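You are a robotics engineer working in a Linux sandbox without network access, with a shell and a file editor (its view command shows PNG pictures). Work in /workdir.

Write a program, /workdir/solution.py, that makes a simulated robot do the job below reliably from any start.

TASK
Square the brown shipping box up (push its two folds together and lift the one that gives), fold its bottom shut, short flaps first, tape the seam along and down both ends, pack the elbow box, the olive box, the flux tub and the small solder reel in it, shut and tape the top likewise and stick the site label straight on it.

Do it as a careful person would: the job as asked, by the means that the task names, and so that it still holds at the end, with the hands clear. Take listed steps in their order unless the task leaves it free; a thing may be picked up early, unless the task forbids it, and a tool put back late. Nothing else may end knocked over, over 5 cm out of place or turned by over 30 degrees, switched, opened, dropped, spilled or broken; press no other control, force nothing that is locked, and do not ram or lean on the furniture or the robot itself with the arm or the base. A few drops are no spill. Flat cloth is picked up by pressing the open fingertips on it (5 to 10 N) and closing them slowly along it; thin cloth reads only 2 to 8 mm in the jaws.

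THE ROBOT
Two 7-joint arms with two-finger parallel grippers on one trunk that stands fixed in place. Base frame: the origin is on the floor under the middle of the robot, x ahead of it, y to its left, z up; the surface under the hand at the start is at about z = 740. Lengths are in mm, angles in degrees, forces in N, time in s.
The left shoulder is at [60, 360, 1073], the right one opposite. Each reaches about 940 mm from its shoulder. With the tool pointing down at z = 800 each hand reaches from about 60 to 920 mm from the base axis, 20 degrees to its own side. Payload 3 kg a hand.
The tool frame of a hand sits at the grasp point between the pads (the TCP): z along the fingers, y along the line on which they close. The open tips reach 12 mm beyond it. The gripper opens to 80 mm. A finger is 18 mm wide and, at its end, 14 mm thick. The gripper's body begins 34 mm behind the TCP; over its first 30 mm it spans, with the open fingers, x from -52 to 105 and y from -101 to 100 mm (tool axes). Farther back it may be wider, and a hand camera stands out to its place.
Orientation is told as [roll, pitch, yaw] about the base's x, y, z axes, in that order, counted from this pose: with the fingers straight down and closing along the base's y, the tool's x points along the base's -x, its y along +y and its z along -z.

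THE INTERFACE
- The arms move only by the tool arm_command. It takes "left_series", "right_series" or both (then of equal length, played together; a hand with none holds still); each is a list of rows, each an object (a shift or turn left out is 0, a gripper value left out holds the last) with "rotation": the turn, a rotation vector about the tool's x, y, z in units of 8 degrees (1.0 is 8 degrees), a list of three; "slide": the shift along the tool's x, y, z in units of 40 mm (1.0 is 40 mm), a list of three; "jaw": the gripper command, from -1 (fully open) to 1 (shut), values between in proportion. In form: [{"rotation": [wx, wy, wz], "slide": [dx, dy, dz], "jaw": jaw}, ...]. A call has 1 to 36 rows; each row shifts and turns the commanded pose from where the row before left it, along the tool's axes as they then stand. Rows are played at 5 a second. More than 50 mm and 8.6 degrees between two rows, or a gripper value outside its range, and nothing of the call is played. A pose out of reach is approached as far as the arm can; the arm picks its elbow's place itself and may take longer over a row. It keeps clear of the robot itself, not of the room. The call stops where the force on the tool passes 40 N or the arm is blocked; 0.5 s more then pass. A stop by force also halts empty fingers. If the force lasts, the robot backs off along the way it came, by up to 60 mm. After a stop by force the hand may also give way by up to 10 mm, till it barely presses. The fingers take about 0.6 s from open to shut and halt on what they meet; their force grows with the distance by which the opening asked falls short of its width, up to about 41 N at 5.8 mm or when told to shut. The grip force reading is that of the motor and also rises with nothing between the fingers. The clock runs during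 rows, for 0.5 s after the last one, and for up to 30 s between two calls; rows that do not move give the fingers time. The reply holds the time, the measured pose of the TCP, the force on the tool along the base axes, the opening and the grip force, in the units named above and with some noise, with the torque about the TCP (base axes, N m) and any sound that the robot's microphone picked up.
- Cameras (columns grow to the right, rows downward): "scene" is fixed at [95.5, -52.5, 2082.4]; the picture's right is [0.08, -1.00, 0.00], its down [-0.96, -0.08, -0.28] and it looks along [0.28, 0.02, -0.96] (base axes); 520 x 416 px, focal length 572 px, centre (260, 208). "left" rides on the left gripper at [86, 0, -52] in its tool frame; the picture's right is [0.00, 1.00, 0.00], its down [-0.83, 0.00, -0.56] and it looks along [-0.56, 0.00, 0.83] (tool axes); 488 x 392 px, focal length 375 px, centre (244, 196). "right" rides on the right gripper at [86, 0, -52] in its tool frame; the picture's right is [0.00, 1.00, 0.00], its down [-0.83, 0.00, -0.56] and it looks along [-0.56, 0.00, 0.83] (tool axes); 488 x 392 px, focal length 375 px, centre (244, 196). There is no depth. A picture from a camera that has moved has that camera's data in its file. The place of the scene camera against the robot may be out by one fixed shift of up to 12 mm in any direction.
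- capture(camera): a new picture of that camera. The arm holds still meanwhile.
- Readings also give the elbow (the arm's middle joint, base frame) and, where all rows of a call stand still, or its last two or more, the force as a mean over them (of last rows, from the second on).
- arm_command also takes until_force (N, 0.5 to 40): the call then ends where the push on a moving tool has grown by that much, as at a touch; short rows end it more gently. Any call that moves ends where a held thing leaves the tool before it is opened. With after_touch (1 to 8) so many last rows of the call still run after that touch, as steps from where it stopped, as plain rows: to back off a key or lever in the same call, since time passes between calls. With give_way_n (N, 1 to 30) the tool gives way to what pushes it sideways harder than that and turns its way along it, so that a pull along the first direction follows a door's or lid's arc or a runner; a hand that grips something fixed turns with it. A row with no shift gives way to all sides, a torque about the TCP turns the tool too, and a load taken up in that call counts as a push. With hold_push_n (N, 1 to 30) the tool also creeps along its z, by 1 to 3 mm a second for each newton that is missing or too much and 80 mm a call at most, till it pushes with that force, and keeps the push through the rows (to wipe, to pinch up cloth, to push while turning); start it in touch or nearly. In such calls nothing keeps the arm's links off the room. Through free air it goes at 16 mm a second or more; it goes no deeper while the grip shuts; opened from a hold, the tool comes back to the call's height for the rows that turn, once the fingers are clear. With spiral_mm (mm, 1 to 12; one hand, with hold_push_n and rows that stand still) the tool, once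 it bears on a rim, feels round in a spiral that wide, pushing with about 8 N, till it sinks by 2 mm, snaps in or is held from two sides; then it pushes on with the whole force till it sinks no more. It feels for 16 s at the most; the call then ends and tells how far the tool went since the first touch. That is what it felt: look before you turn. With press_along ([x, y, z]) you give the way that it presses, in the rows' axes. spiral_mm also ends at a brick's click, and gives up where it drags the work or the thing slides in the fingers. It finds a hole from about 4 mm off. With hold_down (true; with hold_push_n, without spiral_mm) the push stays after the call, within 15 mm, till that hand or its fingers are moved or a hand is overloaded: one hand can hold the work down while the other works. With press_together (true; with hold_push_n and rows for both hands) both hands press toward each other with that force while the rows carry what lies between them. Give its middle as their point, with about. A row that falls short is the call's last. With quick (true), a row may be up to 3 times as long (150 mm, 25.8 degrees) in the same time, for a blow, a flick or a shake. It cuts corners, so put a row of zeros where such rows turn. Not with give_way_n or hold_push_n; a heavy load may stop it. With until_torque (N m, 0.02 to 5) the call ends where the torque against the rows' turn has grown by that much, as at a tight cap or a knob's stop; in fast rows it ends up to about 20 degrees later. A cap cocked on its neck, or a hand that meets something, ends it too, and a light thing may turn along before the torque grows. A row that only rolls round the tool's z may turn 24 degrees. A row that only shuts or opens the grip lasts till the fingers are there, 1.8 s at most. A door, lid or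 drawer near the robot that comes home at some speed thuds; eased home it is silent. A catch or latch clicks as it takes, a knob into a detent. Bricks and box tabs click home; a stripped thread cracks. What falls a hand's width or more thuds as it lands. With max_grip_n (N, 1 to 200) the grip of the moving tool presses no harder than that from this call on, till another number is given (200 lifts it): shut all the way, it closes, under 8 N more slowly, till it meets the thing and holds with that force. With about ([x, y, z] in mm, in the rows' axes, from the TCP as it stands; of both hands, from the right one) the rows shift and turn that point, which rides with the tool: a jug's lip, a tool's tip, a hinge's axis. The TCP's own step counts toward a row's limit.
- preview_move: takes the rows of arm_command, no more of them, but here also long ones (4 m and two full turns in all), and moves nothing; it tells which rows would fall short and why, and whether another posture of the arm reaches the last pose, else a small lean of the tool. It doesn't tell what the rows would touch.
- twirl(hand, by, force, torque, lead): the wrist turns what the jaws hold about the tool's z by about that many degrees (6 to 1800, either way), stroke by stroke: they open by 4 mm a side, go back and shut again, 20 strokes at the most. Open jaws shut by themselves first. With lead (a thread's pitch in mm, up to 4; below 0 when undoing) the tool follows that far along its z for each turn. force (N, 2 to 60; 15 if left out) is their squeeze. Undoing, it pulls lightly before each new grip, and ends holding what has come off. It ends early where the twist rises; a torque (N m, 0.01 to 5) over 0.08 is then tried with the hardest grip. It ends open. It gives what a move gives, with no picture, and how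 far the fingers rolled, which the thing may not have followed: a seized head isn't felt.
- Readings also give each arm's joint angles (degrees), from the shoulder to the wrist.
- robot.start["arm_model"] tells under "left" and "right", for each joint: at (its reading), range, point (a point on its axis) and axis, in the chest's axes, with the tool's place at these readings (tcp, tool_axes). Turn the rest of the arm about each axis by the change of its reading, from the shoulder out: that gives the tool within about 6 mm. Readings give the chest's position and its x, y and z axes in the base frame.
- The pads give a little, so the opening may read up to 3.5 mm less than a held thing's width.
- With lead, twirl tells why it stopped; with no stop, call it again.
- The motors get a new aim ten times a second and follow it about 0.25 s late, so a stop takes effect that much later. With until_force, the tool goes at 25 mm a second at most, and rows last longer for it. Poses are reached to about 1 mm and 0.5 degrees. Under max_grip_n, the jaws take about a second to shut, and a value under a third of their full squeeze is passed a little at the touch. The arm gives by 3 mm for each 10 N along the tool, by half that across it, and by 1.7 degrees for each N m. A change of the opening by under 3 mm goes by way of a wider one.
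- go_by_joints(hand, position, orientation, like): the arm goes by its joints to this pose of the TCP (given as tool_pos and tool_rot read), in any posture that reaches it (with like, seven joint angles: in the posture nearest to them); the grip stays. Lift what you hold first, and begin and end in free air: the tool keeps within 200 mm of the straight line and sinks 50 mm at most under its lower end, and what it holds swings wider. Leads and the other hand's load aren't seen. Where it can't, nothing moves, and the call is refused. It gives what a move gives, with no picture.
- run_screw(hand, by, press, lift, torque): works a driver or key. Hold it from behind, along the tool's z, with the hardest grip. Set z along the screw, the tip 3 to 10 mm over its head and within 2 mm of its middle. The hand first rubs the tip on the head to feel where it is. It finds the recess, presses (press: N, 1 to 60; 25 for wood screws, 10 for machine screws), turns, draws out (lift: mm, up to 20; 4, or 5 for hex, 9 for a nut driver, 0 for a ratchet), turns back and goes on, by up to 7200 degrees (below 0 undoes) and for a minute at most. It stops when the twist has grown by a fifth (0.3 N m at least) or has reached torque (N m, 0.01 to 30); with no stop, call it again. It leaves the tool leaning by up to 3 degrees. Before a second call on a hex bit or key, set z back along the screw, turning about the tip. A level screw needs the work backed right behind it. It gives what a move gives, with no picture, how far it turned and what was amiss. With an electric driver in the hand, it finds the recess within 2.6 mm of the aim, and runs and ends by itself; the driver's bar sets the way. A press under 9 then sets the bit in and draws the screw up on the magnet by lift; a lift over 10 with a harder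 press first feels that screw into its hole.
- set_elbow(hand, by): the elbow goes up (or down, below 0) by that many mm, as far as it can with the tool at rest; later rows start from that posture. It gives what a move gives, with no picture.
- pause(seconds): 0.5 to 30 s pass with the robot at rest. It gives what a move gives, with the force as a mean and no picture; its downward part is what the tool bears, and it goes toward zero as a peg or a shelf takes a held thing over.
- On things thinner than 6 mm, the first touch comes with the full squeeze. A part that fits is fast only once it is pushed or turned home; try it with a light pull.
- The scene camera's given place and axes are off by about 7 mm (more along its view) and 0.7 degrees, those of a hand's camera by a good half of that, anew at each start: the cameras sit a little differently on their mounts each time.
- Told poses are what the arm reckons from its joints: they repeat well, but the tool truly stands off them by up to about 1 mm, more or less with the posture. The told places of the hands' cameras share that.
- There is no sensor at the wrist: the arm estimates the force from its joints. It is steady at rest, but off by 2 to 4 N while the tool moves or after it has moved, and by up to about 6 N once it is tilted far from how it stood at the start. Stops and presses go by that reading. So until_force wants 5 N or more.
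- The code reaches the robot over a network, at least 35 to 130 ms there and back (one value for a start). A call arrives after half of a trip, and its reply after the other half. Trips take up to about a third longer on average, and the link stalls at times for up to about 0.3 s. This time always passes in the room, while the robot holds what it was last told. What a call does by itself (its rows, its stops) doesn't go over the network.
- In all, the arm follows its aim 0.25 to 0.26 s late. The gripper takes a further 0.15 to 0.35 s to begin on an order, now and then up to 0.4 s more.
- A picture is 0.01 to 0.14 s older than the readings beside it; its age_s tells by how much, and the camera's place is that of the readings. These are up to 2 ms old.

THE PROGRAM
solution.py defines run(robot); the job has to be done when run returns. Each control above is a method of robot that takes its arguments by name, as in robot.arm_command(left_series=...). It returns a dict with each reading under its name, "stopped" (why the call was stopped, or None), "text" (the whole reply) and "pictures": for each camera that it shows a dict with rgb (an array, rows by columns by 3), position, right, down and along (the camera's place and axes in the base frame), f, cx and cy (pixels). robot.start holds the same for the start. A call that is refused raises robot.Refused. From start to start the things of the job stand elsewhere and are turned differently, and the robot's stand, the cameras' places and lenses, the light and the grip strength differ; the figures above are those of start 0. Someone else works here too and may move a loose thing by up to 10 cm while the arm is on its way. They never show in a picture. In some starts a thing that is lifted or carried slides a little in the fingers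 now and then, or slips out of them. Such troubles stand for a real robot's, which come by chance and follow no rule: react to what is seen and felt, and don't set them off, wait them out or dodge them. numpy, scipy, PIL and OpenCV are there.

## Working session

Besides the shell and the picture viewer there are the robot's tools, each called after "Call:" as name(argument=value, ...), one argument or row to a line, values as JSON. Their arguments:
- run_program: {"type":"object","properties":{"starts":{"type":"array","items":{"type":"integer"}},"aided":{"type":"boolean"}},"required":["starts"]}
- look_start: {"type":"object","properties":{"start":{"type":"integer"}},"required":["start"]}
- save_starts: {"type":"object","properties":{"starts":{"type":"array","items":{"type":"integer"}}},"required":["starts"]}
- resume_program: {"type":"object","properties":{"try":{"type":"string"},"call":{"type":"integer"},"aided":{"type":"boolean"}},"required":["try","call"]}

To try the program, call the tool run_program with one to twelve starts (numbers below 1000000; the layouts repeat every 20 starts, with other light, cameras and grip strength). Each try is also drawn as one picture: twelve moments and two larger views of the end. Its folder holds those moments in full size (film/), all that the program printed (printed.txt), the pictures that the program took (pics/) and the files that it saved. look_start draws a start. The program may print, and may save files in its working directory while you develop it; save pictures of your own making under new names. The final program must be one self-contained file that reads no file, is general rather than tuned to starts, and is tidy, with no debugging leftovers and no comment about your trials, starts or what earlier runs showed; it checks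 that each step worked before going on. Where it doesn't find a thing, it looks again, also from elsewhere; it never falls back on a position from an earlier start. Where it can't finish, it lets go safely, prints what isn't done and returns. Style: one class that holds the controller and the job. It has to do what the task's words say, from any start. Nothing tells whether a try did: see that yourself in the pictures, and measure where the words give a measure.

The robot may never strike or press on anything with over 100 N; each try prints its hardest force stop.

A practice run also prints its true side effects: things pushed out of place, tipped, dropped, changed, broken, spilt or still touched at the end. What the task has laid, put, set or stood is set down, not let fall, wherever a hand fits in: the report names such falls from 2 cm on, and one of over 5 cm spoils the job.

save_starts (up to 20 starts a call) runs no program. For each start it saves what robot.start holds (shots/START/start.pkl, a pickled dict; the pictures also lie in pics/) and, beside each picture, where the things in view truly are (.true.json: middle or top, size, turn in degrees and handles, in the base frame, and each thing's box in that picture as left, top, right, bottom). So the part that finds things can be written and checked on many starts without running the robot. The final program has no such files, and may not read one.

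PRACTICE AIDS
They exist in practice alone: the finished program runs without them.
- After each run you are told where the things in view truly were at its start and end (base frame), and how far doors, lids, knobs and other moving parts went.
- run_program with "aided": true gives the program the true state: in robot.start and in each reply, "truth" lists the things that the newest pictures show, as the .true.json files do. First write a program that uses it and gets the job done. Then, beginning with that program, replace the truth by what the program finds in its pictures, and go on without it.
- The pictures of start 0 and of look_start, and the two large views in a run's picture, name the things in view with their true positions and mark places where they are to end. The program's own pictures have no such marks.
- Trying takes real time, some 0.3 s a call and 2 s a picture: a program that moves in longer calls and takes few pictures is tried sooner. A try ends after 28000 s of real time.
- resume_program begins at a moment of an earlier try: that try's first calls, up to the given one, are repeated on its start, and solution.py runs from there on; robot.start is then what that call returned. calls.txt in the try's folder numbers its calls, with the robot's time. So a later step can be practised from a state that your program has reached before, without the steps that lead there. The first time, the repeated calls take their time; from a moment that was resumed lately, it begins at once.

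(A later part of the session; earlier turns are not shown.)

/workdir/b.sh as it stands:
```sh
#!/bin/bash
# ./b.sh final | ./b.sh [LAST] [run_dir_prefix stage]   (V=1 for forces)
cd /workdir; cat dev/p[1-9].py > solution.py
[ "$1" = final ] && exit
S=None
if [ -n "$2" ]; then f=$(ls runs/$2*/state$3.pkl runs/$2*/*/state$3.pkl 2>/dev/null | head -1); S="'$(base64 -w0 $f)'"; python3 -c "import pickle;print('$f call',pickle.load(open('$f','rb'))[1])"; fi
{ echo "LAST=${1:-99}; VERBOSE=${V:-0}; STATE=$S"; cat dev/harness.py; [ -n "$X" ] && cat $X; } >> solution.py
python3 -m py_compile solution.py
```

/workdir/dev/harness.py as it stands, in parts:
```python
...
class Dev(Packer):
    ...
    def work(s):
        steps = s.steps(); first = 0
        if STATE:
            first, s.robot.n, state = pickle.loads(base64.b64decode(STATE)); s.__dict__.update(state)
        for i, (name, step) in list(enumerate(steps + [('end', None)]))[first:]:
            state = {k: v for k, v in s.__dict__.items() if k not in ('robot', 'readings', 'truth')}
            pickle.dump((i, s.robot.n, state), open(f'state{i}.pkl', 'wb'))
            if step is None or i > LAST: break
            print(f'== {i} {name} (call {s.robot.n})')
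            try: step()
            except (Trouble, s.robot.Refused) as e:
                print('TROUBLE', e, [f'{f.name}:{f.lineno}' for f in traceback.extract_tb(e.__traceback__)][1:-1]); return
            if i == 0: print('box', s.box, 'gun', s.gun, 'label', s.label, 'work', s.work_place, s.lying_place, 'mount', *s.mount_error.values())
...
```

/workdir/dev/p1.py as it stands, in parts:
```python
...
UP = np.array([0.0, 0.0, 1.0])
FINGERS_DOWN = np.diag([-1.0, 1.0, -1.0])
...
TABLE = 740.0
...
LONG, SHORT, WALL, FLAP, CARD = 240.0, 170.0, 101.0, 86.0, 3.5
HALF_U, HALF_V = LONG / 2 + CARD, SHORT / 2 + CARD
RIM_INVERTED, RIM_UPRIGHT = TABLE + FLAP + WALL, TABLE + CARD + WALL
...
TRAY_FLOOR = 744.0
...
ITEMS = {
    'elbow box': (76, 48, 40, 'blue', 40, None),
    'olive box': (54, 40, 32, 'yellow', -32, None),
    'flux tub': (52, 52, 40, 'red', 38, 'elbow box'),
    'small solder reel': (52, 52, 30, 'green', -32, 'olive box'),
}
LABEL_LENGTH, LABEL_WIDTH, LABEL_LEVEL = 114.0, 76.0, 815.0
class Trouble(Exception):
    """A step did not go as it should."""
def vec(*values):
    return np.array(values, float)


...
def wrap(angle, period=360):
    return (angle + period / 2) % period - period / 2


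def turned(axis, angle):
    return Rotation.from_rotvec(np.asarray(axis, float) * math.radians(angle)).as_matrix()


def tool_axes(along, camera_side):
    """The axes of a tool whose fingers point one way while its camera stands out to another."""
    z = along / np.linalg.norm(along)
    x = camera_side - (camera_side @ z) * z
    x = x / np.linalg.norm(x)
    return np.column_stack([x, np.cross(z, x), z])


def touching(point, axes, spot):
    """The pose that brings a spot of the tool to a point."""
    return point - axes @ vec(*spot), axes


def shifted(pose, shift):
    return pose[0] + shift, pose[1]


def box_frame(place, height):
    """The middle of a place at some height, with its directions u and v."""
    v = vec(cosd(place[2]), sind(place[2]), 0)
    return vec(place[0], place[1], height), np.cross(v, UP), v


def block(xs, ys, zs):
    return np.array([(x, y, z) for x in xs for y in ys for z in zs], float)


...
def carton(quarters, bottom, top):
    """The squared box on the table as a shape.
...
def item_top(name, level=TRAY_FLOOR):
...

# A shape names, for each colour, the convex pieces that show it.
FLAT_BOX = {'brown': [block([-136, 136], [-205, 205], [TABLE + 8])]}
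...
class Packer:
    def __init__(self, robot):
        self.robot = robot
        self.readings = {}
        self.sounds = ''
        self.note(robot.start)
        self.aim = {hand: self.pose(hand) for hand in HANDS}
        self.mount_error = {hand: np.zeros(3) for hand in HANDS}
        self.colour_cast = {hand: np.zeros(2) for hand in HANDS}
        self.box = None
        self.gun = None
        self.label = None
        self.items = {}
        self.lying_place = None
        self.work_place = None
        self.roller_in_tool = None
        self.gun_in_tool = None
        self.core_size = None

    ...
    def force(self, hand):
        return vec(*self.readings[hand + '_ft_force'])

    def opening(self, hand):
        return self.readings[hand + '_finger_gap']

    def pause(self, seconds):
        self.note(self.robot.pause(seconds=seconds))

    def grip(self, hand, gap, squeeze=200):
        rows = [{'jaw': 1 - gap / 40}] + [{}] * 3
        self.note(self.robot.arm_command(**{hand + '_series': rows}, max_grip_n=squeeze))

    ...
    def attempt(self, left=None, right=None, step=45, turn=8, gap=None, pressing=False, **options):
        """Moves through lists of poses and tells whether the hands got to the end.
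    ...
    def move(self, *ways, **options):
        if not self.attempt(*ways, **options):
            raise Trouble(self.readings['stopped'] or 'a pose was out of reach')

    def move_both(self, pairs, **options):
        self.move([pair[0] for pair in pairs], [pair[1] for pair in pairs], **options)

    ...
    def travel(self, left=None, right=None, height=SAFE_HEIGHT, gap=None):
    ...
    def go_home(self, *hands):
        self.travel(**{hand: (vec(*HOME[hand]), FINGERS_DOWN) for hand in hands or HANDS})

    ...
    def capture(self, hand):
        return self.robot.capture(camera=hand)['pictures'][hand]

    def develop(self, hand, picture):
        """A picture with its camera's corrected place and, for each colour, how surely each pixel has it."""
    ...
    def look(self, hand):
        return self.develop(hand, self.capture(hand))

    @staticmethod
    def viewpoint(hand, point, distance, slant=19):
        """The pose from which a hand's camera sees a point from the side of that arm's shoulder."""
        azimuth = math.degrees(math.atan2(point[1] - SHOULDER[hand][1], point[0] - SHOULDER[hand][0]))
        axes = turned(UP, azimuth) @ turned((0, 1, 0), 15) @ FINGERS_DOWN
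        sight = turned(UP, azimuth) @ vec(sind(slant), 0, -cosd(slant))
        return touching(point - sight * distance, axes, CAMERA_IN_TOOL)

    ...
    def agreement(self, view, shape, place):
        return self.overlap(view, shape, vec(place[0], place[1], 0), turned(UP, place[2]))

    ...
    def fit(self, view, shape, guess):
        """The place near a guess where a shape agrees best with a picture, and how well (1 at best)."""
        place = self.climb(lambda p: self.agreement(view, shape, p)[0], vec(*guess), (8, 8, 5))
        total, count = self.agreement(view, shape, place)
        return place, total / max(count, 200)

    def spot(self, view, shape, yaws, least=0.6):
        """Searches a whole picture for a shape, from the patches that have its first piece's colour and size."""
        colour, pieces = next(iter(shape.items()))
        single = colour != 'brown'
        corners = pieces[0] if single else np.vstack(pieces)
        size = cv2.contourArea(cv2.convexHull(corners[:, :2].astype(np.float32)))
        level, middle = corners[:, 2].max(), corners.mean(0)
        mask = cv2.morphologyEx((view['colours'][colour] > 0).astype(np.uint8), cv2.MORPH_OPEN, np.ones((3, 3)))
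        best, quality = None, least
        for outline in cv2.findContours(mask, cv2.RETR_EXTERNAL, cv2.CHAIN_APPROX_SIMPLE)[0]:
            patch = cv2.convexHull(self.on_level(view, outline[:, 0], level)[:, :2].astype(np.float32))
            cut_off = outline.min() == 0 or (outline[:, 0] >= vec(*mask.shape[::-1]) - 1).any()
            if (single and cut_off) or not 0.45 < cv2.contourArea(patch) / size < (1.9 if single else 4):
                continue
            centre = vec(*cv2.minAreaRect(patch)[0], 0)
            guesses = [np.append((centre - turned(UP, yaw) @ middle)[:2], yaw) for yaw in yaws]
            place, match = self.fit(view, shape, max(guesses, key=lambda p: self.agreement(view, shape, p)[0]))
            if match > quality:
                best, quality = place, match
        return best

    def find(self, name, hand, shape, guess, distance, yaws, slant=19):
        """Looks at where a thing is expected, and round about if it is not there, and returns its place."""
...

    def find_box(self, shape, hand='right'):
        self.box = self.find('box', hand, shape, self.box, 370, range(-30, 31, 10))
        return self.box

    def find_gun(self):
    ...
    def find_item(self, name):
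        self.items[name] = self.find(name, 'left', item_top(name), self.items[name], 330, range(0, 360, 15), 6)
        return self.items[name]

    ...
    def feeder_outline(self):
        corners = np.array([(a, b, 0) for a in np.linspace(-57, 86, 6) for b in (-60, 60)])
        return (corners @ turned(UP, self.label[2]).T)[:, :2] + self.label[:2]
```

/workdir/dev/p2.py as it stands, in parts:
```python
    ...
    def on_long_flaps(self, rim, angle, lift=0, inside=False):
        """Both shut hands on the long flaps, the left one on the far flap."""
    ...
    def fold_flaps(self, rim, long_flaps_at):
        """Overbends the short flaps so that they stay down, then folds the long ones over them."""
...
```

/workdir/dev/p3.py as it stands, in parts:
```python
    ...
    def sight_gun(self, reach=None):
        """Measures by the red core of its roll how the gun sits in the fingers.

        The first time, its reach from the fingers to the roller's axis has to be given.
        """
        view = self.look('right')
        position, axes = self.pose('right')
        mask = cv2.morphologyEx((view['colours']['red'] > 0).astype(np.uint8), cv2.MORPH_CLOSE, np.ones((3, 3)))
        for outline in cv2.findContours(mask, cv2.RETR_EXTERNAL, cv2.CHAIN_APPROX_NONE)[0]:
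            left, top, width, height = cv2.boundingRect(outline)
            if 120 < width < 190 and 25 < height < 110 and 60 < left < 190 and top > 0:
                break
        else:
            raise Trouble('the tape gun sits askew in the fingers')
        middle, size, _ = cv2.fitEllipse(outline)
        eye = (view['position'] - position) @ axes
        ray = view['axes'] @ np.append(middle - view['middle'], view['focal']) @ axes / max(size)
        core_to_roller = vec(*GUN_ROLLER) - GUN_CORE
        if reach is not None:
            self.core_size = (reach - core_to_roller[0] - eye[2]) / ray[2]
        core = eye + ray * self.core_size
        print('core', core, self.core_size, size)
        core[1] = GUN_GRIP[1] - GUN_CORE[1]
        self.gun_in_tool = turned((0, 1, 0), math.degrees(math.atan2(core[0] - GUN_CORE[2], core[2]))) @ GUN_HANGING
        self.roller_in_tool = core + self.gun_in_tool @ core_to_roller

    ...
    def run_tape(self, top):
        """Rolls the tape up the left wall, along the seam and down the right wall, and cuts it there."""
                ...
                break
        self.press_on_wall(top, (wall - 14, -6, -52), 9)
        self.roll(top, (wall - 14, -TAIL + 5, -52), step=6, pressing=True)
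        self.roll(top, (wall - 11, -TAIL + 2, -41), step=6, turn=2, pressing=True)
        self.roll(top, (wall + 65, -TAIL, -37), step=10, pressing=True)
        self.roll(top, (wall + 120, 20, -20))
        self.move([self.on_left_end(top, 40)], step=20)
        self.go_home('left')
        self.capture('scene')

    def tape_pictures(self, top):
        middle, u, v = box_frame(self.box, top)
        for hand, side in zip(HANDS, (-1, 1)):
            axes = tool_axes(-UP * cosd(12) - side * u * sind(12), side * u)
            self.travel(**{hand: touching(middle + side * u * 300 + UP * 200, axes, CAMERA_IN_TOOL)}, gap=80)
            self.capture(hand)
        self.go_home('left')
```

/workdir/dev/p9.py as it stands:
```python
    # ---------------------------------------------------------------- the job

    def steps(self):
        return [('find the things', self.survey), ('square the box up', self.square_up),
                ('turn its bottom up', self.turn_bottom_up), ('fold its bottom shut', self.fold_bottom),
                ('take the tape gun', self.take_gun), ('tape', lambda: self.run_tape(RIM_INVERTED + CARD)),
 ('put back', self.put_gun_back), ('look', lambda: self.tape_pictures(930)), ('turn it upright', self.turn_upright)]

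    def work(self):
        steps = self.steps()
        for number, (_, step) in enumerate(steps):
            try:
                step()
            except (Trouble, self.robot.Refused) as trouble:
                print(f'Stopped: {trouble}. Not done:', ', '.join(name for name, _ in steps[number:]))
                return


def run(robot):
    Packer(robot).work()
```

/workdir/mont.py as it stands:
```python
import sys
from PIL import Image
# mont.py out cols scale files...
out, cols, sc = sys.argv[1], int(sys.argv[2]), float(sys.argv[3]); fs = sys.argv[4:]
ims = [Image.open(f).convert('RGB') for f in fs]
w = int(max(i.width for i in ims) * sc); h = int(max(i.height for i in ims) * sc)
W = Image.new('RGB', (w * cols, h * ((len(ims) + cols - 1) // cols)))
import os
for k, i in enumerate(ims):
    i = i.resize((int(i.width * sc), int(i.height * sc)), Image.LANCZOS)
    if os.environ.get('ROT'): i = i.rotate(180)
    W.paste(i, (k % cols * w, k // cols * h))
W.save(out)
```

Call:
resume_program(
  try="051_start9",
  call=82,
  aided=true,
)

```text
start 9: the program ran to its end; ended at 321 s after 37 calls; force stops 0; side effects: none; picture: runs/052_start9/film.png
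truly, at the start (base frame, mm): brown shipping box middle [445.0, -85.0, 742.0], turned -90.0 degrees; elbow box middle [450.0, 225.0, 764.0], turned -90.0 degrees; brown shipping box inside top [400.0, -85.0, 828.0], turned -90.0 degrees; olive box middle [360.0, 128.0, 760.0], turned -90.0 degrees; flux tub middle [450.0, 125.0, 764.0], turned -90.0 degrees; small solder reel middle [360.0, 230.0, 759.0], turned -90.0 degrees; site label middle [589.0, 140.0, 815.0], turned -90.0 degrees; brown shipping box front top flap middle [539.0, -85.0, 742.0], turned to 0.0 degrees (shut 90.0, open 0.0); brown shipping box back top flap middle [539.0, -255.0, 752.0], turned to 0.0 degrees (shut 90.0, open 0.0); brown shipping box left top flap middle [535.0, -50.0, 749.0], turned to 0.0 degrees (shut 90.0, open 0.0); shipping box leaflet middle [815.0, -170.0, 873.0], turned -90.0 degrees; brown shipping box back wall middle [445.0, -255.0, 752.0], turned to 178.0 degrees (shut 90.0, open 0.0); brown shipping box left wall middle [445.0, -50.0, 749.0], turned to 2.0 degrees (shut 90.0, open 0.0); brown shipping box front bottom flap middle [351.0, -85.0, 742.0], turned to 0.0 degrees (shut 90.0, open 0.0); brown shipping box left bottom flap middle [355.0, -50.0, 749.0], turned to 0.0 degrees (shut 90.0, open 0.0); brown shipping box back bottom flap middle [351.0, -255.0, 752.0], turned to 0.0 degrees (shut 90.0, open 0.0)
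truly, at the end (base frame, mm): brown shipping box middle [577.0, -159.0, 792.0], turned -90.0 degrees; elbow box middle [450.0, 225.0, 764.0], turned -90.0 degrees; brown shipping box inside top [491.0, -158.0, 748.0], turned -90.0 degrees; olive box middle [360.0, 128.0, 760.0], turned -90.0 degrees; flux tub middle [450.0, 125.0, 764.0], turned -90.0 degrees; small solder reel middle [360.0, 230.0, 759.0], turned -90.0 degrees; site label middle [589.0, 140.0, 815.0], turned -90.0 degrees; brown shipping box back top flap middle [404.0, -164.0, 886.0], turned to 1.1 degrees (shut 90.0, open 0.0); brown shipping box right top flap middle [490.0, -283.0, 882.0], turned to -0.0 degrees (shut 90.0, open 0.0); brown shipping box front top flap middle [577.0, -159.0, 886.0], turned to 1.0 degrees (shut 90.0, open 0.0); brown shipping box left top flap middle [491.0, -39.0, 882.0], turned to 0.0 degrees (shut 90.0, open 0.0); brown shipping box back wall middle [404.0, -164.0, 792.0], turned to 92.2 degrees (shut 90.0, open 0.0); order tray middle [405.0, 180.0, 746.0], turned -90.0 degrees; brown shipping box right wall middle [490.0, -283.0, 792.0], turned to 87.8 degrees (shut 90.0, open 0.0); label feeder middle [615.0, 140.0, 777.0], turned -90.0 degrees; brown shipping box left wall middle [491.0, -39.0, 792.0], turned to 87.8 degrees (shut 90.0, open 0.0)
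truly, parts that move: brown shipping box front top flap turns from 90 (shut) to 0 (open) degrees: 0 at the start, 0 to 4 on the way, 1 at the end; brown shipping box back top flap turns from 90 (shut) to 0 (open) degrees: 0 at the start, -1 to 1.2 on the way, 1.1 at the end; brown shipping box left top flap turns from 90 (shut) to 0 (open) degrees: 0 at the start, 0 to 0 on the way, 0 at the end; brown shipping box back wall turns from 90 (shut) to 0 (open) degrees: 178 at the start, 92.2 to 178 on the way, 92.2 at the end; brown shipping box left wall turns from 90 (shut) to 0 (open) degrees: 2 at the start, 2 to 87.9 on the way, 87.8 at the end; brown shipping box front bottom flap turns from 90 (shut) to 0 (open) degrees: 0 at the start, 0 to 90.3 on the way, 90.2 at the end; brown shipping box left bottom flap turns from 90 (shut) to 0 (open) degrees: 0 at the start, 0 to 91 on the way, 90 at the end; brown shipping box back bottom flap turns from 90 (shut) to 0 (open) degrees: 0 at the start, 0 to 90.3 on the way, 90.1 at the end
== 6 put back (call 82)
[84 put_gun_back:682] STOP stopped in row 8 (right hand): the force on the tool changed by as much as was asked; the commanded pose now l [ 449.3  299.5 1149.7] [ 529.9 -505.2 1010.4]
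== 7 look (call 88)
== 8 turn it upright (call 93)
[95] found box [ 488.6 -159.1    3.2] true [489.0, -155.0, 921.0] -86.0 bbf=90 bw=92 fbf=90 ftf=2 lbf=91 lw=88 rbf=91 rw=88
[99 quarter_turn:552] F [-6.3 20.9  5.5] [  2.  -23.3   0.1] 49.2 50.0
[100 quarter_turn:553] F [-5.8 18.6  2.4] [  3.2 -21.   -0.6] 50.0 50.0
[101 quarter_turn:555] F [-6.4 19.   6.2] [  1.4 -17.6  14.2] 50.0 49.6
[103 quarter_turn:557] F [-4.2 -1.6  2. ] [ 1.4 -2.   0.7] 49.6 50.0
[107] found box [ 489.1 -166.6   -0.1] true None None bbf=90 fbf=90 ftf=1 lbf=90 lw=88 rw=88
[111 quarter_turn:552] F [-5.4 15.7  4.9] [ -0.5 -23.6   6. ] 35.9 35.9
[112 quarter_turn:553] F [-3.4 17.4  2.6] [ -1.3 -18.5  -0.1] 35.9 36.6
[113 quarter_turn:555] F [-1.5 15.8  3. ] [  0.3 -18.2  11. ] 35.9 36.6
[115 quarter_turn:557] F [-4.2 -1.5  3.8] [ 1.3 -0.5  0.5] 35.5 36.3
[119] found box [ 489.7 -161.7   -0.5] true [491.0, -158.0, 748.0] -90.0 btf=1 bw=92 ftf=1 lw=88 rw=88
```

```bash
cd /workdir && ls runs/052_start9/pics; python3 mont.py v/a.png 3 1 runs/052_start9/pics/*.png
```

```text
107_scene.json
107_scene.png
116_left.json
116_left.png
118_right.json
118_right.png
122_right.json
122_right.png
136_right.json
136_right.png
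149_right.json
149_right.png
```

View /workdir/v/a.png

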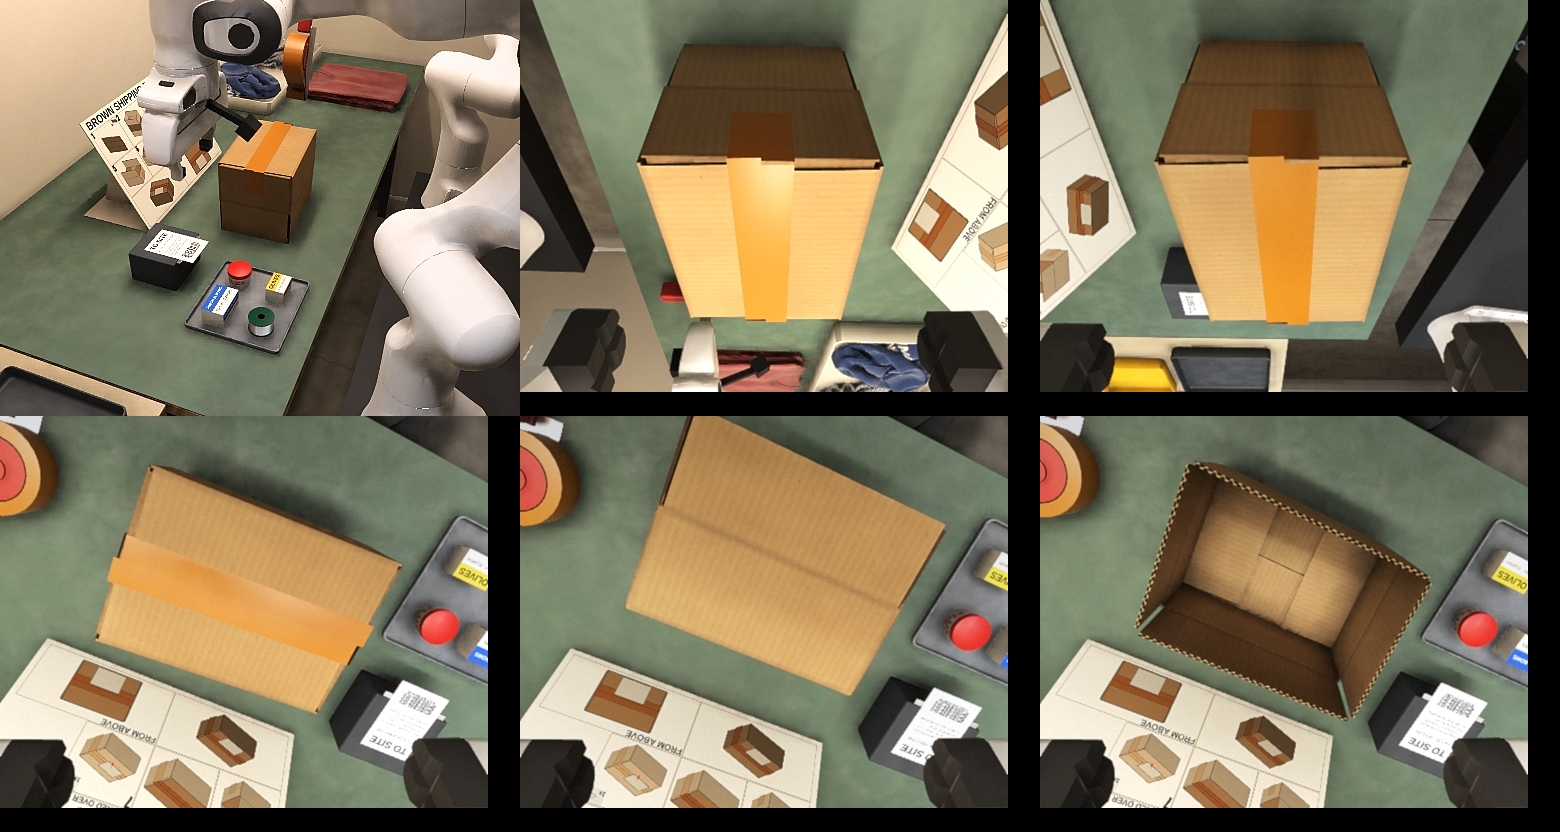

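```bash
cd /workdir
python3 - <<'E'
p=open('dev/p1.py').read()
p=p.replace("""    'flux tub': (52, 52, 40, 'red', 38, 'elbow box'),
    'small solder reel': (52, 52, 30, 'green', -32, 'olive box'),""","""    'flux tub': (52, 52, 40, 'red', 33, 'elbow box'),
    'small solder reel': (52, 52, 30, 'green', -29, 'olive box'),""")
p=p.replace("""# A shape names""","""def outline(corners, place):
    return ((corners @ turned(UP, place[2]).T)[:, :2] + place[:2]).astype(np.float32)


def hand_underside(gap):
    return np.vstack([block([-31, 31], np.linspace(-101, 101, 9), [-34]), block([-52], [-17, 17], [-45]),
                      block([45, 65, 85, 105], [-20, 20], [-37]), block([-9, 9], [-gap / 2 - 14, gap / 2 + 14], [12])])


# A shape names""")
p=p.replace("""        corners = np.array([(a, b, 0) for a in np.linspace(-57, 86, 6) for b in (-60, 60)])
        return (corners @ turned(UP, self.label[2]).T)[:, :2] + self.label[:2]
""","""        return outline(block(np.linspace(-57, 86, 6), [-60, 60], [0]), self.label)
""")
p=p.replace("for outline in cv2.findContours(mask, cv2.RETR_EXTERNAL, cv2.CHAIN_APPROX_SIMPLE)","for border in cv2.findContours(mask, cv2.RETR_EXTERNAL, cv2.CHAIN_APPROX_SIMPLE)").replace("outline[:, 0]","border[:, 0]").replace("outline.min()","border.min()")
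open('dev/p1.py','w').write(p)
p=open('dev/p3.py').read()
p=p.replace("for outline in","for border in").replace("boundingRect(outline)","boundingRect(border)").replace("fitEllipse(outline)","fitEllipse(border)").replace("        self.capture('scene')\n","")
open('dev/p3.py','w').write(p)
p=open('dev/p9.py').read()
p=p.replace("('turn it upright', self.turn_upright)]","""('turn it upright', self.turn_upright),
   ('spread', self.spread_flaps), *((f'pack the {name}', lambda name=name: self.pack(name)) for name in ITEMS),
   ('fold top', self.fold_top), ('gun', self.take_gun), ('tape top', lambda: self.run_tape(RIM_UPRIGHT + CARD)), ('put back', self.put_gun_back), ('look', lambda: self.tape_pictures(848))]""")
open('dev/p9.py','w').write(p)
E
cat > dev/p4.py <<'E'

    # ---------------------------------------------------------------- packing

    def spread_flaps(self):
        """Bends the long flaps outwards, to make way for the hand."""
        self.travel(*self.on_long_flaps(RIM_UPRIGHT, 10, 50, True), gap=0)
        self.move_both([self.on_long_flaps(RIM_UPRIGHT, angle, 0, True) for angle in (10, 0, -15, -30, -45)], step=15)
        self.pause(5)
        self.move_both([self.on_long_flaps(RIM_UPRIGHT, 0, 0, True), self.on_long_flaps(RIM_UPRIGHT, 0, 60, True)],
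                       step=20)
        self.go_home()
        self.find_box(carton(0, (90, 90), (0, SPREAD)))

    def clearance(self, pose, gap, obstacles):
        """How far a hand keeps from the nearest obstacle; each is an outline with the height of its top."""
        points = hand_underside(gap) @ pose[1].T + pose[0]
        return min([99] + [max(z - top, -cv2.pointPolygonTest(cv2.convexHull(corners), (x, y), True))
                           for corners, top in obstacles for x, y, z in points])

    def grasp(self, name, offset):
        """The pose and opening for taking an item that leave the hand most room, and the width gripped."""
        length, width, height = ITEMS[name][:3]
        place = self.items[name]
        obstacles = [(self.feeder_outline(), LABEL_LEVEL),
                     (outline(block([-120, 120], [-HALF_U, HALF_U], [0]), self.box), RIM_UPRIGHT + FLAP)]
        obstacles += [(outline(np.vstack(sum(item_top(other).values(), [])), at), TRAY_FLOOR + ITEMS[other][2])
                      for other, at in self.items.items() if other != name]
        options = []
        for turn in range(0, 360, 15 if length == width else 90 if length < 60 else 180):
            yaw = wrap(place[2] + turn + 90) - 90
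            across = width if turn % 180 == 0 else length
            for depth in (21, 16, 12):
                top = vec(place[0], place[1], TRAY_FLOOR + height)
                pose = touching(top, turned(UP, yaw) @ FINGERS_DOWN, (offset, 0, 12 - depth))
                room = self.clearance(pose, across + 20, obstacles)
                merit = min(room, 10) + depth / 3 - abs(yaw + 70) / 100 - 20 * (not -235 < yaw < 50)
                options.append((merit, len(options), pose, across))
        return max(options)[2:]

    def pack(self, name):
        height, _, across, base = ITEMS[name][2:]
        hand_across = across if base else np.clip(across, -26, 26)
        offset = -abs(across - hand_across)
        self.find_item(name)
        pose, width = self.grasp(name, offset)
        self.travel(left=shifted(pose, UP * 110), gap=80)
        print('  hover', self.spot(self.look('left'), item_top(name), range(0, 360, 15)), pose[0], width)
        self.move([shifted(pose, UP * 35)], gap=width + 20)
        if not self.attempt([pose], step=5, until_force=8):
            raise Trouble(f'the fingers came down on the {name}')
        self.grip('left', 0, 30)
        print('  gap', self.opening('left'))
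        if abs(self.opening('left') - width) > 6:
            raise Trouble(f'the {name} was missed')
        level = TABLE + CARD + (ITEMS[base][2] if base else 0)
        middle, _, v = box_frame(self.box, pose[0][2] + level - TRAY_FLOOR)
        goal = middle + v * hand_across, tool_axes(-UP, -v * np.sign(across))
        self.travel(left=shifted(goal, UP * (RIM_UPRIGHT + FLAP + 15 - level)), height=pose[0][2] + 205)
        self.move([shifted(goal, UP * 15)], step=20)
        print('  F', self.force('left'))
        self.attempt([shifted(goal, -UP * 8)], step=2, until_force=6)
        print('  down', self.pose('left')[0] - goal[0])
        self.grip('left', width + 18)
        self.move([shifted(goal, UP * 200)], step=30)
        self.travel(left=self.viewpoint('left', middle, 330, 3), gap=80)
        print('  seen', self.spot(self.look('left'), item_top(name, level), range(0, 360, 15)), middle + v * across)
        del self.items[name]

    def fold_top(self):
        self.go_home()
        self.find_box(carton(0, (90, 90), (0, SPREAD)))
        self.fold_flaps(RIM_UPRIGHT, SPREAD)
        self.find_box(carton(0, (90, 90), (88, 52)))
E
sed -i 's/^RIM_INVERTED, RIM_UPRIGHT = .*/&\nSPREAD = -15.0/' dev/p1.py
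V=1 ./b.sh 14 052 9
```

```text
runs/052_start9/state9.pkl call 119
```

Call:
resume_program(
  try="052_start9",
  call=119,
  aided=true,
)

```text
start 9: the program ran to its end; ended at 366 s after 17 calls; force stops 0; side effects: order elbows is still touched; picture: runs/053_start9/film.png
truly, at the start (base frame, mm): brown shipping box middle [445.0, -85.0, 742.0], turned -90.0 degrees; elbow box middle [450.0, 225.0, 764.0], turned -90.0 degrees; brown shipping box inside top [400.0, -85.0, 828.0], turned -90.0 degrees; olive box middle [360.0, 128.0, 760.0], turned -90.0 degrees; flux tub middle [450.0, 125.0, 764.0], turned -90.0 degrees; small solder reel middle [360.0, 230.0, 759.0], turned -90.0 degrees; site label middle [589.0, 140.0, 815.0], turned -90.0 degrees; brown shipping box front top flap middle [539.0, -85.0, 742.0], turned to 0.0 degrees (shut 90.0, open 0.0); brown shipping box back top flap middle [539.0, -255.0, 752.0], turned to 0.0 degrees (shut 90.0, open 0.0); brown shipping box left top flap middle [535.0, -50.0, 749.0], turned to 0.0 degrees (shut 90.0, open 0.0); shipping box leaflet middle [815.0, -170.0, 873.0], turned -90.0 degrees; brown shipping box back wall middle [445.0, -255.0, 752.0], turned to 178.0 degrees (shut 90.0, open 0.0); brown shipping box left wall middle [445.0, -50.0, 749.0], turned to 2.0 degrees (shut 90.0, open 0.0); brown shipping box front bottom flap middle [351.0, -85.0, 742.0], turned to 0.0 degrees (shut 90.0, open 0.0); brown shipping box left bottom flap middle [355.0, -50.0, 749.0], turned to 0.0 degrees (shut 90.0, open 0.0); brown shipping box back bottom flap middle [351.0, -255.0, 752.0], turned to 0.0 degrees (shut 90.0, open 0.0)
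truly, at the end (base frame, mm): brown shipping box middle [577.0, -159.0, 792.0], turned -91.0 degrees; elbow box middle [514.0, -103.0, 969.0], turned -15.0 degrees; brown shipping box inside top [490.0, -158.0, 748.0], turned -91.0 degrees; olive box middle [360.0, 128.0, 760.0], turned -90.0 degrees; flux tub middle [450.0, 125.0, 764.0], turned -90.0 degrees; small solder reel middle [360.0, 230.0, 759.0], turned -90.0 degrees; site label middle [589.0, 140.0, 815.0], turned -90.0 degrees; brown shipping box left top flap middle [492.0, -39.0, 882.0], turned to 0.0 degrees (shut 90.0, open 0.0); brown shipping box front top flap middle [593.0, -159.0, 883.0], turned to -22.3 degrees (shut 90.0, open 0.0); brown shipping box back top flap middle [387.0, -163.0, 883.0], turned to -22.6 degrees (shut 90.0, open 0.0); brown shipping box left wall middle [492.0, -39.0, 792.0], turned to 87.8 degrees (shut 90.0, open 0.0); brown shipping box right top flap middle [489.0, -283.0, 882.0], turned to -0.0 degrees (shut 90.0, open 0.0); brown shipping box back wall middle [403.0, -163.0, 792.0], turned to 92.2 degrees (shut 90.0, open 0.0); brown shipping box left bottom flap middle [493.0, -83.0, 746.0], turned to 89.9 degrees (shut 90.0, open 0.0); brown shipping box front bottom flap middle [534.0, -159.0, 742.0], turned to 90.2 degrees (shut 90.0, open 0.0); brown shipping box back bottom flap middle [447.0, -164.0, 742.0], turned to 90.0 degrees (shut 90.0, open 0.0)
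truly, parts that move: brown shipping box front top flap turns from 90 (shut) to 0 (open) degrees: 0 at the start, -43 to 2.1 on the way, -22.3 at the end; brown shipping box back top flap turns from 90 (shut) to 0 (open) degrees: 0 at the start, -43.5 to 1.1 on the way, -22.6 at the end; brown shipping box left top flap turns from 90 (shut) to 0 (open) degrees: 0 at the start, 0 to 0 on the way, 0 at the end; brown shipping box back wall turns from 90 (shut) to 0 (open) degrees: 178 at the start, 92.2 to 178 on the way, 92.2 at the end; brown shipping box left wall turns from 90 (shut) to 0 (open) degrees: 2 at the start, 2 to 87.9 on the way, 87.8 at the end; brown shipping box front bottom flap turns from 90 (shut) to 0 (open) degrees: 0 at the start, 0 to 90.3 on the way, 90.2 at the end; brown shipping box left bottom flap turns from 90 (shut) to 0 (open) degrees: 0 at the start, 0 to 90.9 on the way, 89.9 at the end; brown shipping box back bottom flap turns from 90 (shut) to 0 (open) degrees: 0 at the start, 0 to 90.2 on the way, 90 at the end
== 9 spread (call 119)
[126] found box [ 481.  -162.    -0.9] true [490.0, -158.0, 748.0] -91.0 btf=-23 bw=92 ftf=-22 lw=88 rw=88
== 10 pack the elbow box (call 126)
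[128] found elbow box [449.8 227.1 270.3] true [450.0, 225.0, 764.0] -90.0 
  hover [450.3 225.2 270.5] [449.8 241.1 775. ] 48
  gap 47.7
[134 travel:260] left hand out of reach, approached as far as the arm can: row 16 (row 16: the arm would meet the other arm; short by 30.0 mm and 6.0 degrees)
[135 travel:266] left hand out of reach, approached as far as the arm can: row 2 (row 2: the arm would meet the other arm; short by 11.0 mm and 2.0 degrees)
TROUBLE the left hand found no way: it found no way there; nothing moved ['<lambda>:855', 'pack:832']
```

```bash
cd /workdir && python3 - <<'E'
p=open('dev/p1.py').read()
p=p.replace("""        return self.develop(hand, self.capture(hand))
""","""        self.view = self.develop(hand, self.capture(hand))
        return self.view
""").replace("        self.box = None\n","        self.view = None\n        self.box = None\n").replace("SPREAD = -15.0","SPREAD = -22.0")
p=p.replace("""    def find_box(self, shape, hand='right'):
        self.box = self.find('box', hand, shape, self.box, 370, range(-30, 31, 10))
        return self.box
""","""    def find_box(self, *shapes):
        \"\"\"Finds the box, which should have the first of some shapes, and tells which of them fits it best.\"\"\"
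        place = self.find('box', 'right', shapes[0], self.box, 370, range(-30, 31, 10))
        places = [self.fit(self.view, shape, place)[0] for shape in shapes]
        best = int(np.argmax([self.agreement(self.view, *pair)[0] for pair in zip(shapes, places)]))
        self.box = places[best]
        return best
""")
open('dev/p1.py','w').write(p)
p=open('dev/p4.py').read()
p=p.replace("""        self.go_home()
        self.find_box(carton(0, (90, 90), (0, SPREAD)))

""","""        self.find_open_box()

    def find_open_box(self):
        self.go_home()
        print(self.find_box(*(carton(0, (90, 90), (0, SPREAD + more)) for more in (0, -6, -3, 3, 6))), self.box)
        self.go_home('right')

""").replace("""        self.go_home()
        self.find_box(carton(0, (90, 90), (0, SPREAD)))
""","""        self.find_open_box()
""")
open('dev/p4.py','w').write(p)
p=open('dev/harness.py').read()
p=p.replace("('robot', 'readings', 'truth')","('robot', 'readings', 'truth', 'view')")
open('dev/harness.py','w').write(p)
E
V=1 ./b.sh 14 052 9
```

```text
runs/052_start9/state9.pkl call 119
```

Call:
resume_program(
  try="052_start9",
  call=119,
  aided=true,
)

```text
start 9: the program ran to its end; ended at 381 s after 23 calls; force stops 0; side effects: none; picture: runs/054_start9/film.png
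truly, at the start (base frame, mm): brown shipping box middle [445.0, -85.0, 742.0], turned -90.0 degrees; elbow box middle [450.0, 225.0, 764.0], turned -90.0 degrees; brown shipping box inside top [400.0, -85.0, 828.0], turned -90.0 degrees; olive box middle [360.0, 128.0, 760.0], turned -90.0 degrees; flux tub middle [450.0, 125.0, 764.0], turned -90.0 degrees; small solder reel middle [360.0, 230.0, 759.0], turned -90.0 degrees; site label middle [589.0, 140.0, 815.0], turned -90.0 degrees; brown shipping box front top flap middle [539.0, -85.0, 742.0], turned to 0.0 degrees (shut 90.0, open 0.0); brown shipping box back top flap middle [539.0, -255.0, 752.0], turned to 0.0 degrees (shut 90.0, open 0.0); brown shipping box left top flap middle [535.0, -50.0, 749.0], turned to 0.0 degrees (shut 90.0, open 0.0); shipping box leaflet middle [815.0, -170.0, 873.0], turned -90.0 degrees; brown shipping box back wall middle [445.0, -255.0, 752.0], turned to 178.0 degrees (shut 90.0, open 0.0); brown shipping box left wall middle [445.0, -50.0, 749.0], turned to 2.0 degrees (shut 90.0, open 0.0); brown shipping box front bottom flap middle [351.0, -85.0, 742.0], turned to 0.0 degrees (shut 90.0, open 0.0); brown shipping box left bottom flap middle [355.0, -50.0, 749.0], turned to 0.0 degrees (shut 90.0, open 0.0); brown shipping box back bottom flap middle [351.0, -255.0, 752.0], turned to 0.0 degrees (shut 90.0, open 0.0)
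truly, at the end (base frame, mm): brown shipping box middle [576.0, -160.0, 792.0], turned -91.0 degrees; elbow box middle [532.0, -162.0, 764.0], turned 0.0 degrees; olive box middle [360.0, 128.0, 760.0], turned -90.0 degrees; flux tub middle [450.0, 125.0, 764.0], turned -90.0 degrees; small solder reel middle [360.0, 230.0, 759.0], turned -90.0 degrees; site label middle [589.0, 140.0, 815.0], turned -90.0 degrees; brown shipping box front top flap middle [592.0, -161.0, 883.0], turned to -22.2 degrees (shut 90.0, open 0.0); brown shipping box right top flap middle [487.0, -284.0, 882.0], turned to -0.0 degrees (shut 90.0, open 0.0); brown shipping box back top flap middle [386.0, -163.0, 883.0], turned to -22.0 degrees (shut 90.0, open 0.0); brown shipping box left top flap middle [491.0, -40.0, 882.0], turned to 0.0 degrees (shut 90.0, open 0.0); brown shipping box right wall middle [487.0, -284.0, 792.0], turned to 87.8 degrees (shut 90.0, open 0.0); brown shipping box back wall middle [402.0, -163.0, 792.0], turned to 92.2 degrees (shut 90.0, open 0.0); brown shipping box left wall middle [491.0, -40.0, 792.0], turned to 87.8 degrees (shut 90.0, open 0.0); brown shipping box right bottom flap middle [486.0, -240.0, 746.0], turned to 89.9 degrees (shut 90.0, open 0.0); red tape gun middle [464.0, -488.0, 769.0], turned 1.0 degrees; shipping box leaflet middle [815.0, -170.0, 873.0], turned -90.0 degrees
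truly, parts that move: brown shipping box front top flap turns from 90 (shut) to 0 (open) degrees: 0 at the start, -42.9 to 1 on the way, -22.2 at the end; brown shipping box back top flap turns from 90 (shut) to 0 (open) degrees: 0 at the start, -42.7 to 1.1 on the way, -22 at the end; brown shipping box left top flap turns from 90 (shut) to 0 (open) degrees: 0 at the start, 0 to 0 on the way, 0 at the end; brown shipping box back wall turns from 90 (shut) to 0 (open) degrees: 178 at the start, 92.2 to 178 on the way, 92.2 at the end; brown shipping box left wall turns from 90 (shut) to 0 (open) degrees: 2 at the start, 2 to 87.8 on the way, 87.8 at the end; brown shipping box front bottom flap turns from 90 (shut) to 0 (open) degrees: 0 at the start, 0 to 90.2 on the way, 90.2 at the end; brown shipping box left bottom flap turns from 90 (shut) to 0 (open) degrees: 0 at the start, 0 to 90 on the way, 89.9 at the end; brown shipping box back bottom flap turns from 90 (shut) to 0 (open) degrees: 0 at the start, 0 to 90.1 on the way, 90 at the end
== 9 spread (call 119)
[126] found box [ 488.9 -161.9   -0.5] true [489.0, -159.0, 748.0] -91.0 btf=-22 bw=92 ftf=-22 lw=88 rw=88
0 [ 488.9 -161.9   -0.5]
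== 10 pack the elbow box (call 127)
[129] found elbow box [449.3 227.6 270.6] true [450.0, 225.0, 764.0] -90.0 
  hover [450.3 225.7 270.2] [449.2 241.6 775. ] 48
  gap 47.7
  F [-1.1  1.  -2.2]
[137 pack:845] STOP stopped in row 11 (left hand): the force on the tool changed by as much as was asked; the commanded pose now l [ 515.4 -162.   774.6] [ 449.1 -500.7 1150.4]
  down [0.5 0.1 0.1]
[140 travel:261] left hand out of reach, approached as far as the arm can: row 14 (row 14: the arm is stretched; short by 4.0 mm and 4.0 degrees)
[141 travel:267] left hand out of reach, approached as far as the arm can: row 2 (row 2: the arm is stretched; short by 3.0 mm and 2.0 degrees)
TROUBLE the left hand found no way: it found no way there; nothing moved ['<lambda>:864', 'pack:849']
```

```bash
cd /workdir && sed -i '/self.travel(left=self.viewpoint(.left., middle, 330, 3), gap=80)/d; s/self.move(\[shifted(goal, UP \* 200)\], step=30)/self.move([shifted(goal, UP * 60), shifted(goal, UP * (RIM_UPRIGHT + FLAP - level))], step=30)/' dev/p4.py && V=1 ./b.sh 18 054 10
```

```text
runs/054_start9/state10.pkl call 127
```

Call:
resume_program(
  try="054_start9",
  call=127,
  aided=true,
)

```text
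start 9: the program ran to its end; ended at 567 s after 84 calls; force stops 0; side effects: order gun is still touched; picture: runs/055_start9/film.png
truly, at the start (base frame, mm): brown shipping box middle [445.0, -85.0, 742.0], turned -90.0 degrees; elbow box middle [450.0, 225.0, 764.0], turned -90.0 degrees; brown shipping box inside top [400.0, -85.0, 828.0], turned -90.0 degrees; olive box middle [360.0, 128.0, 760.0], turned -90.0 degrees; flux tub middle [450.0, 125.0, 764.0], turned -90.0 degrees; small solder reel middle [360.0, 230.0, 759.0], turned -90.0 degrees; site label middle [589.0, 140.0, 815.0], turned -90.0 degrees; brown shipping box front top flap middle [539.0, -85.0, 742.0], turned to 0.0 degrees (shut 90.0, open 0.0); brown shipping box back top flap middle [539.0, -255.0, 752.0], turned to 0.0 degrees (shut 90.0, open 0.0); brown shipping box left top flap middle [535.0, -50.0, 749.0], turned to 0.0 degrees (shut 90.0, open 0.0); shipping box leaflet middle [815.0, -170.0, 873.0], turned -90.0 degrees; brown shipping box back wall middle [445.0, -255.0, 752.0], turned to 178.0 degrees (shut 90.0, open 0.0); brown shipping box left wall middle [445.0, -50.0, 749.0], turned to 2.0 degrees (shut 90.0, open 0.0); brown shipping box front bottom flap middle [351.0, -85.0, 742.0], turned to 0.0 degrees (shut 90.0, open 0.0); brown shipping box left bottom flap middle [355.0, -50.0, 749.0], turned to 0.0 degrees (shut 90.0, open 0.0); brown shipping box back bottom flap middle [351.0, -255.0, 752.0], turned to 0.0 degrees (shut 90.0, open 0.0)
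truly, at the end (base frame, mm): brown shipping box middle [576.0, -160.0, 792.0], turned -91.0 degrees; olive box middle [455.0, -161.0, 759.0], turned 179.0 degrees; flux tub middle [520.0, -162.0, 803.0], turned -78.0 degrees; small solder reel middle [458.0, -161.0, 790.0], turned 164.0 degrees; site label middle [589.0, 140.0, 815.0], turned -90.0 degrees; red tape gun middle [642.0, -484.0, 950.0], turned 180.0 degrees; brown shipping box back top flap middle [436.0, -164.0, 870.0], turned to 51.3 degrees (shut 90.0, open 0.0); brown shipping box front top flap middle [542.0, -160.0, 870.0], turned to 51.6 degrees (shut 90.0, open 0.0); brown shipping box left top flap middle [492.0, -83.0, 839.0], turned to 89.6 degrees (shut 90.0, open 0.0); brown shipping box right top flap middle [486.0, -241.0, 840.0], turned to 89.3 degrees (shut 90.0, open 0.0); brown shipping box back wall middle [402.0, -164.0, 792.0], turned to 92.2 degrees (shut 90.0, open 0.0); brown shipping box left wall middle [491.0, -40.0, 792.0], turned to 87.8 degrees (shut 90.0, open 0.0); brown shipping box right wall middle [487.0, -284.0, 792.0], turned to 87.8 degrees (shut 90.0, open 0.0); brown shipping box back bottom flap middle [445.0, -164.0, 742.0], turned to 90.0 degrees (shut 90.0, open 0.0); brown shipping box left bottom flap middle [492.0, -83.0, 745.0], turned to 89.8 degrees (shut 90.0, open 0.0); brown shipping box front bottom flap middle [533.0, -160.0, 742.0], turned to 90.0 degrees (shut 90.0, open 0.0)
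truly, parts that move: brown shipping box front top flap turns from 90 (shut) to 0 (open) degrees: 0 at the start, -42.9 to 87.8 on the way, 51.6 at the end; brown shipping box back top flap turns from 90 (shut) to 0 (open) degrees: 0 at the start, -42.7 to 87.4 on the way, 51.3 at the end; brown shipping box left top flap turns from 90 (shut) to 0 (open) degrees: 0 at the start, 0 to 147.7 on the way, 89.6 at the end; brown shipping box back wall turns from 90 (shut) to 0 (open) degrees: 178 at the start, 92.2 to 178 on the way, 92.2 at the end; brown shipping box left wall turns from 90 (shut) to 0 (open) degrees: 2 at the start, 2 to 87.8 on the way, 87.8 at the end; brown shipping box front bottom flap turns from 90 (shut) to 0 (open) degrees: 0 at the start, 0 to 90.2 on the way, 90 at the end; brown shipping box left bottom flap turns from 90 (shut) to 0 (open) degrees: 0 at the start, 0 to 90 on the way, 89.8 at the end; brown shipping box back bottom flap turns from 90 (shut) to 0 (open) degrees: 0 at the start, 0 to 90.1 on the way, 90 at the end
ged by as much as was asked; the commanded pose now l [ 522.2 -162.6  815.4] [ 449.1 -500.9 1150.1]
  down [ 0.3 -0.4  0.9]
  seen [ 517.8 -160.5    0.6] [ 521.9 -162.2  814.5]
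== 13 pack the small solder reel (call 166)
[168] found small solder reel [359.8 233.8   1. ] true [360.0, 230.0, 759.0] -90.0 
[169 travel:261] LIMIT left [ 36.  -13.9 -15.8 169.5  -9.4  24.4 -44.7]
  hover None [359.8 233.8 765. ] 52
[171 pack:832] LIMIT left [ 38.7   6.  -12.8 167.7  10.7   6.6 -58.6]
  gap 52.5
  F [-1.  -0.6 -0.6]
[176 pack:845] STOP stopped in row 11 (left hand): the force on the tool changed by as much as was asked; the commanded pose now l [ 460.9 -161.   796.2] [ 449.2 -500.7 1150.1]
  down [ 1.   0.6 -0.3]
  seen [ 458.8 -161.7    5.9] [ 459.9 -161.6  796.5]
== 14 fold top (call 179)
[182] found box [ 489.1 -162.1   -1. ] true None None btf=-22 bw=92 ftf=-22 lw=88 rw=88
0 [ 489.1 -162.1   -1. ]
[186 fold_flaps:610] F [ 0.7 -5.8  1.4] [1.3 5.5 1.8] 79.9 79.9
[188 fold_flaps:613] F [-0.7 -0.3 -0.6] [ 2.3 -0.3 -0.6] 79.9 79.9
[189 travel:261] LIMIT right [ 140.8   62.8 -121.8  166.3   71.6   80.2 -120.5]
[191 fold_flaps:618] F [ 0.9 -0.4  7.8] [-0.4 -0.2  7.3] 0.0 0.0
[192 fold_flaps:624] F [-4.8  2.3  6.1] [ 5.1 -0.6  5.6] 0.0 0.0
[194 fold_flaps:626] F [-2.6 -0.6  0.6] [ 1.3 -0.6 -0.8] 0.0 0.0
[197] found box [ 488.7 -161.3   -0.7] true None None bbf=90 btf=51 bw=92 ftf=52 ltf=90 lw=88 rbf=90 rtf=89 rw=88
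== 15 gun (call 197)
[199] found tape gun [ 463.6 -486.9    1.1] true None None 
[201 take_gun:652] LIMIT right [ 117.   -16.3 -160.6  161.9  -66.2    6.  -159.2]
[203 take_gun:656] F [0.8 1.4 1.4] [ 0.3  0.3 -3.3] 0.0 21.8
[205 take_gun:658] LIMIT right [  42.2   21.1  -61.3  109.4   21.5   61.  -208.6]
[206 take_gun:659] STOP stopped in row 8 (right hand): the force on the tool changed by as much as was asked; the commanded pose now l [ 450.5  299.4 1151.1] [ 647.1 -500.8 1023.3]
270.69999999999993 [ 1.1 -1.5 -2.9]
core [ 22.5 -27.8 162.7] 72.2269014296532 (34.17280197143555, 134.18553161621094)
[ -7.5  32.5 269.9]
== 16 tape top (call 208)
[209 travel:261] left hand out of reach, approached as far as the arm can: row 21 (row 21: the arm would meet the other arm; short by 9.0 mm and 3.0 degrees)
[210 travel:267] left hand out of reach, approached as far as the arm can: row 2 (row 2: the arm would meet the other arm; short by 16.0 mm and 5.0 degrees)
TROUBLE the left hand found no way: it found no way there; nothing moved ['<lambda>:864', 'run_tape:746']
```

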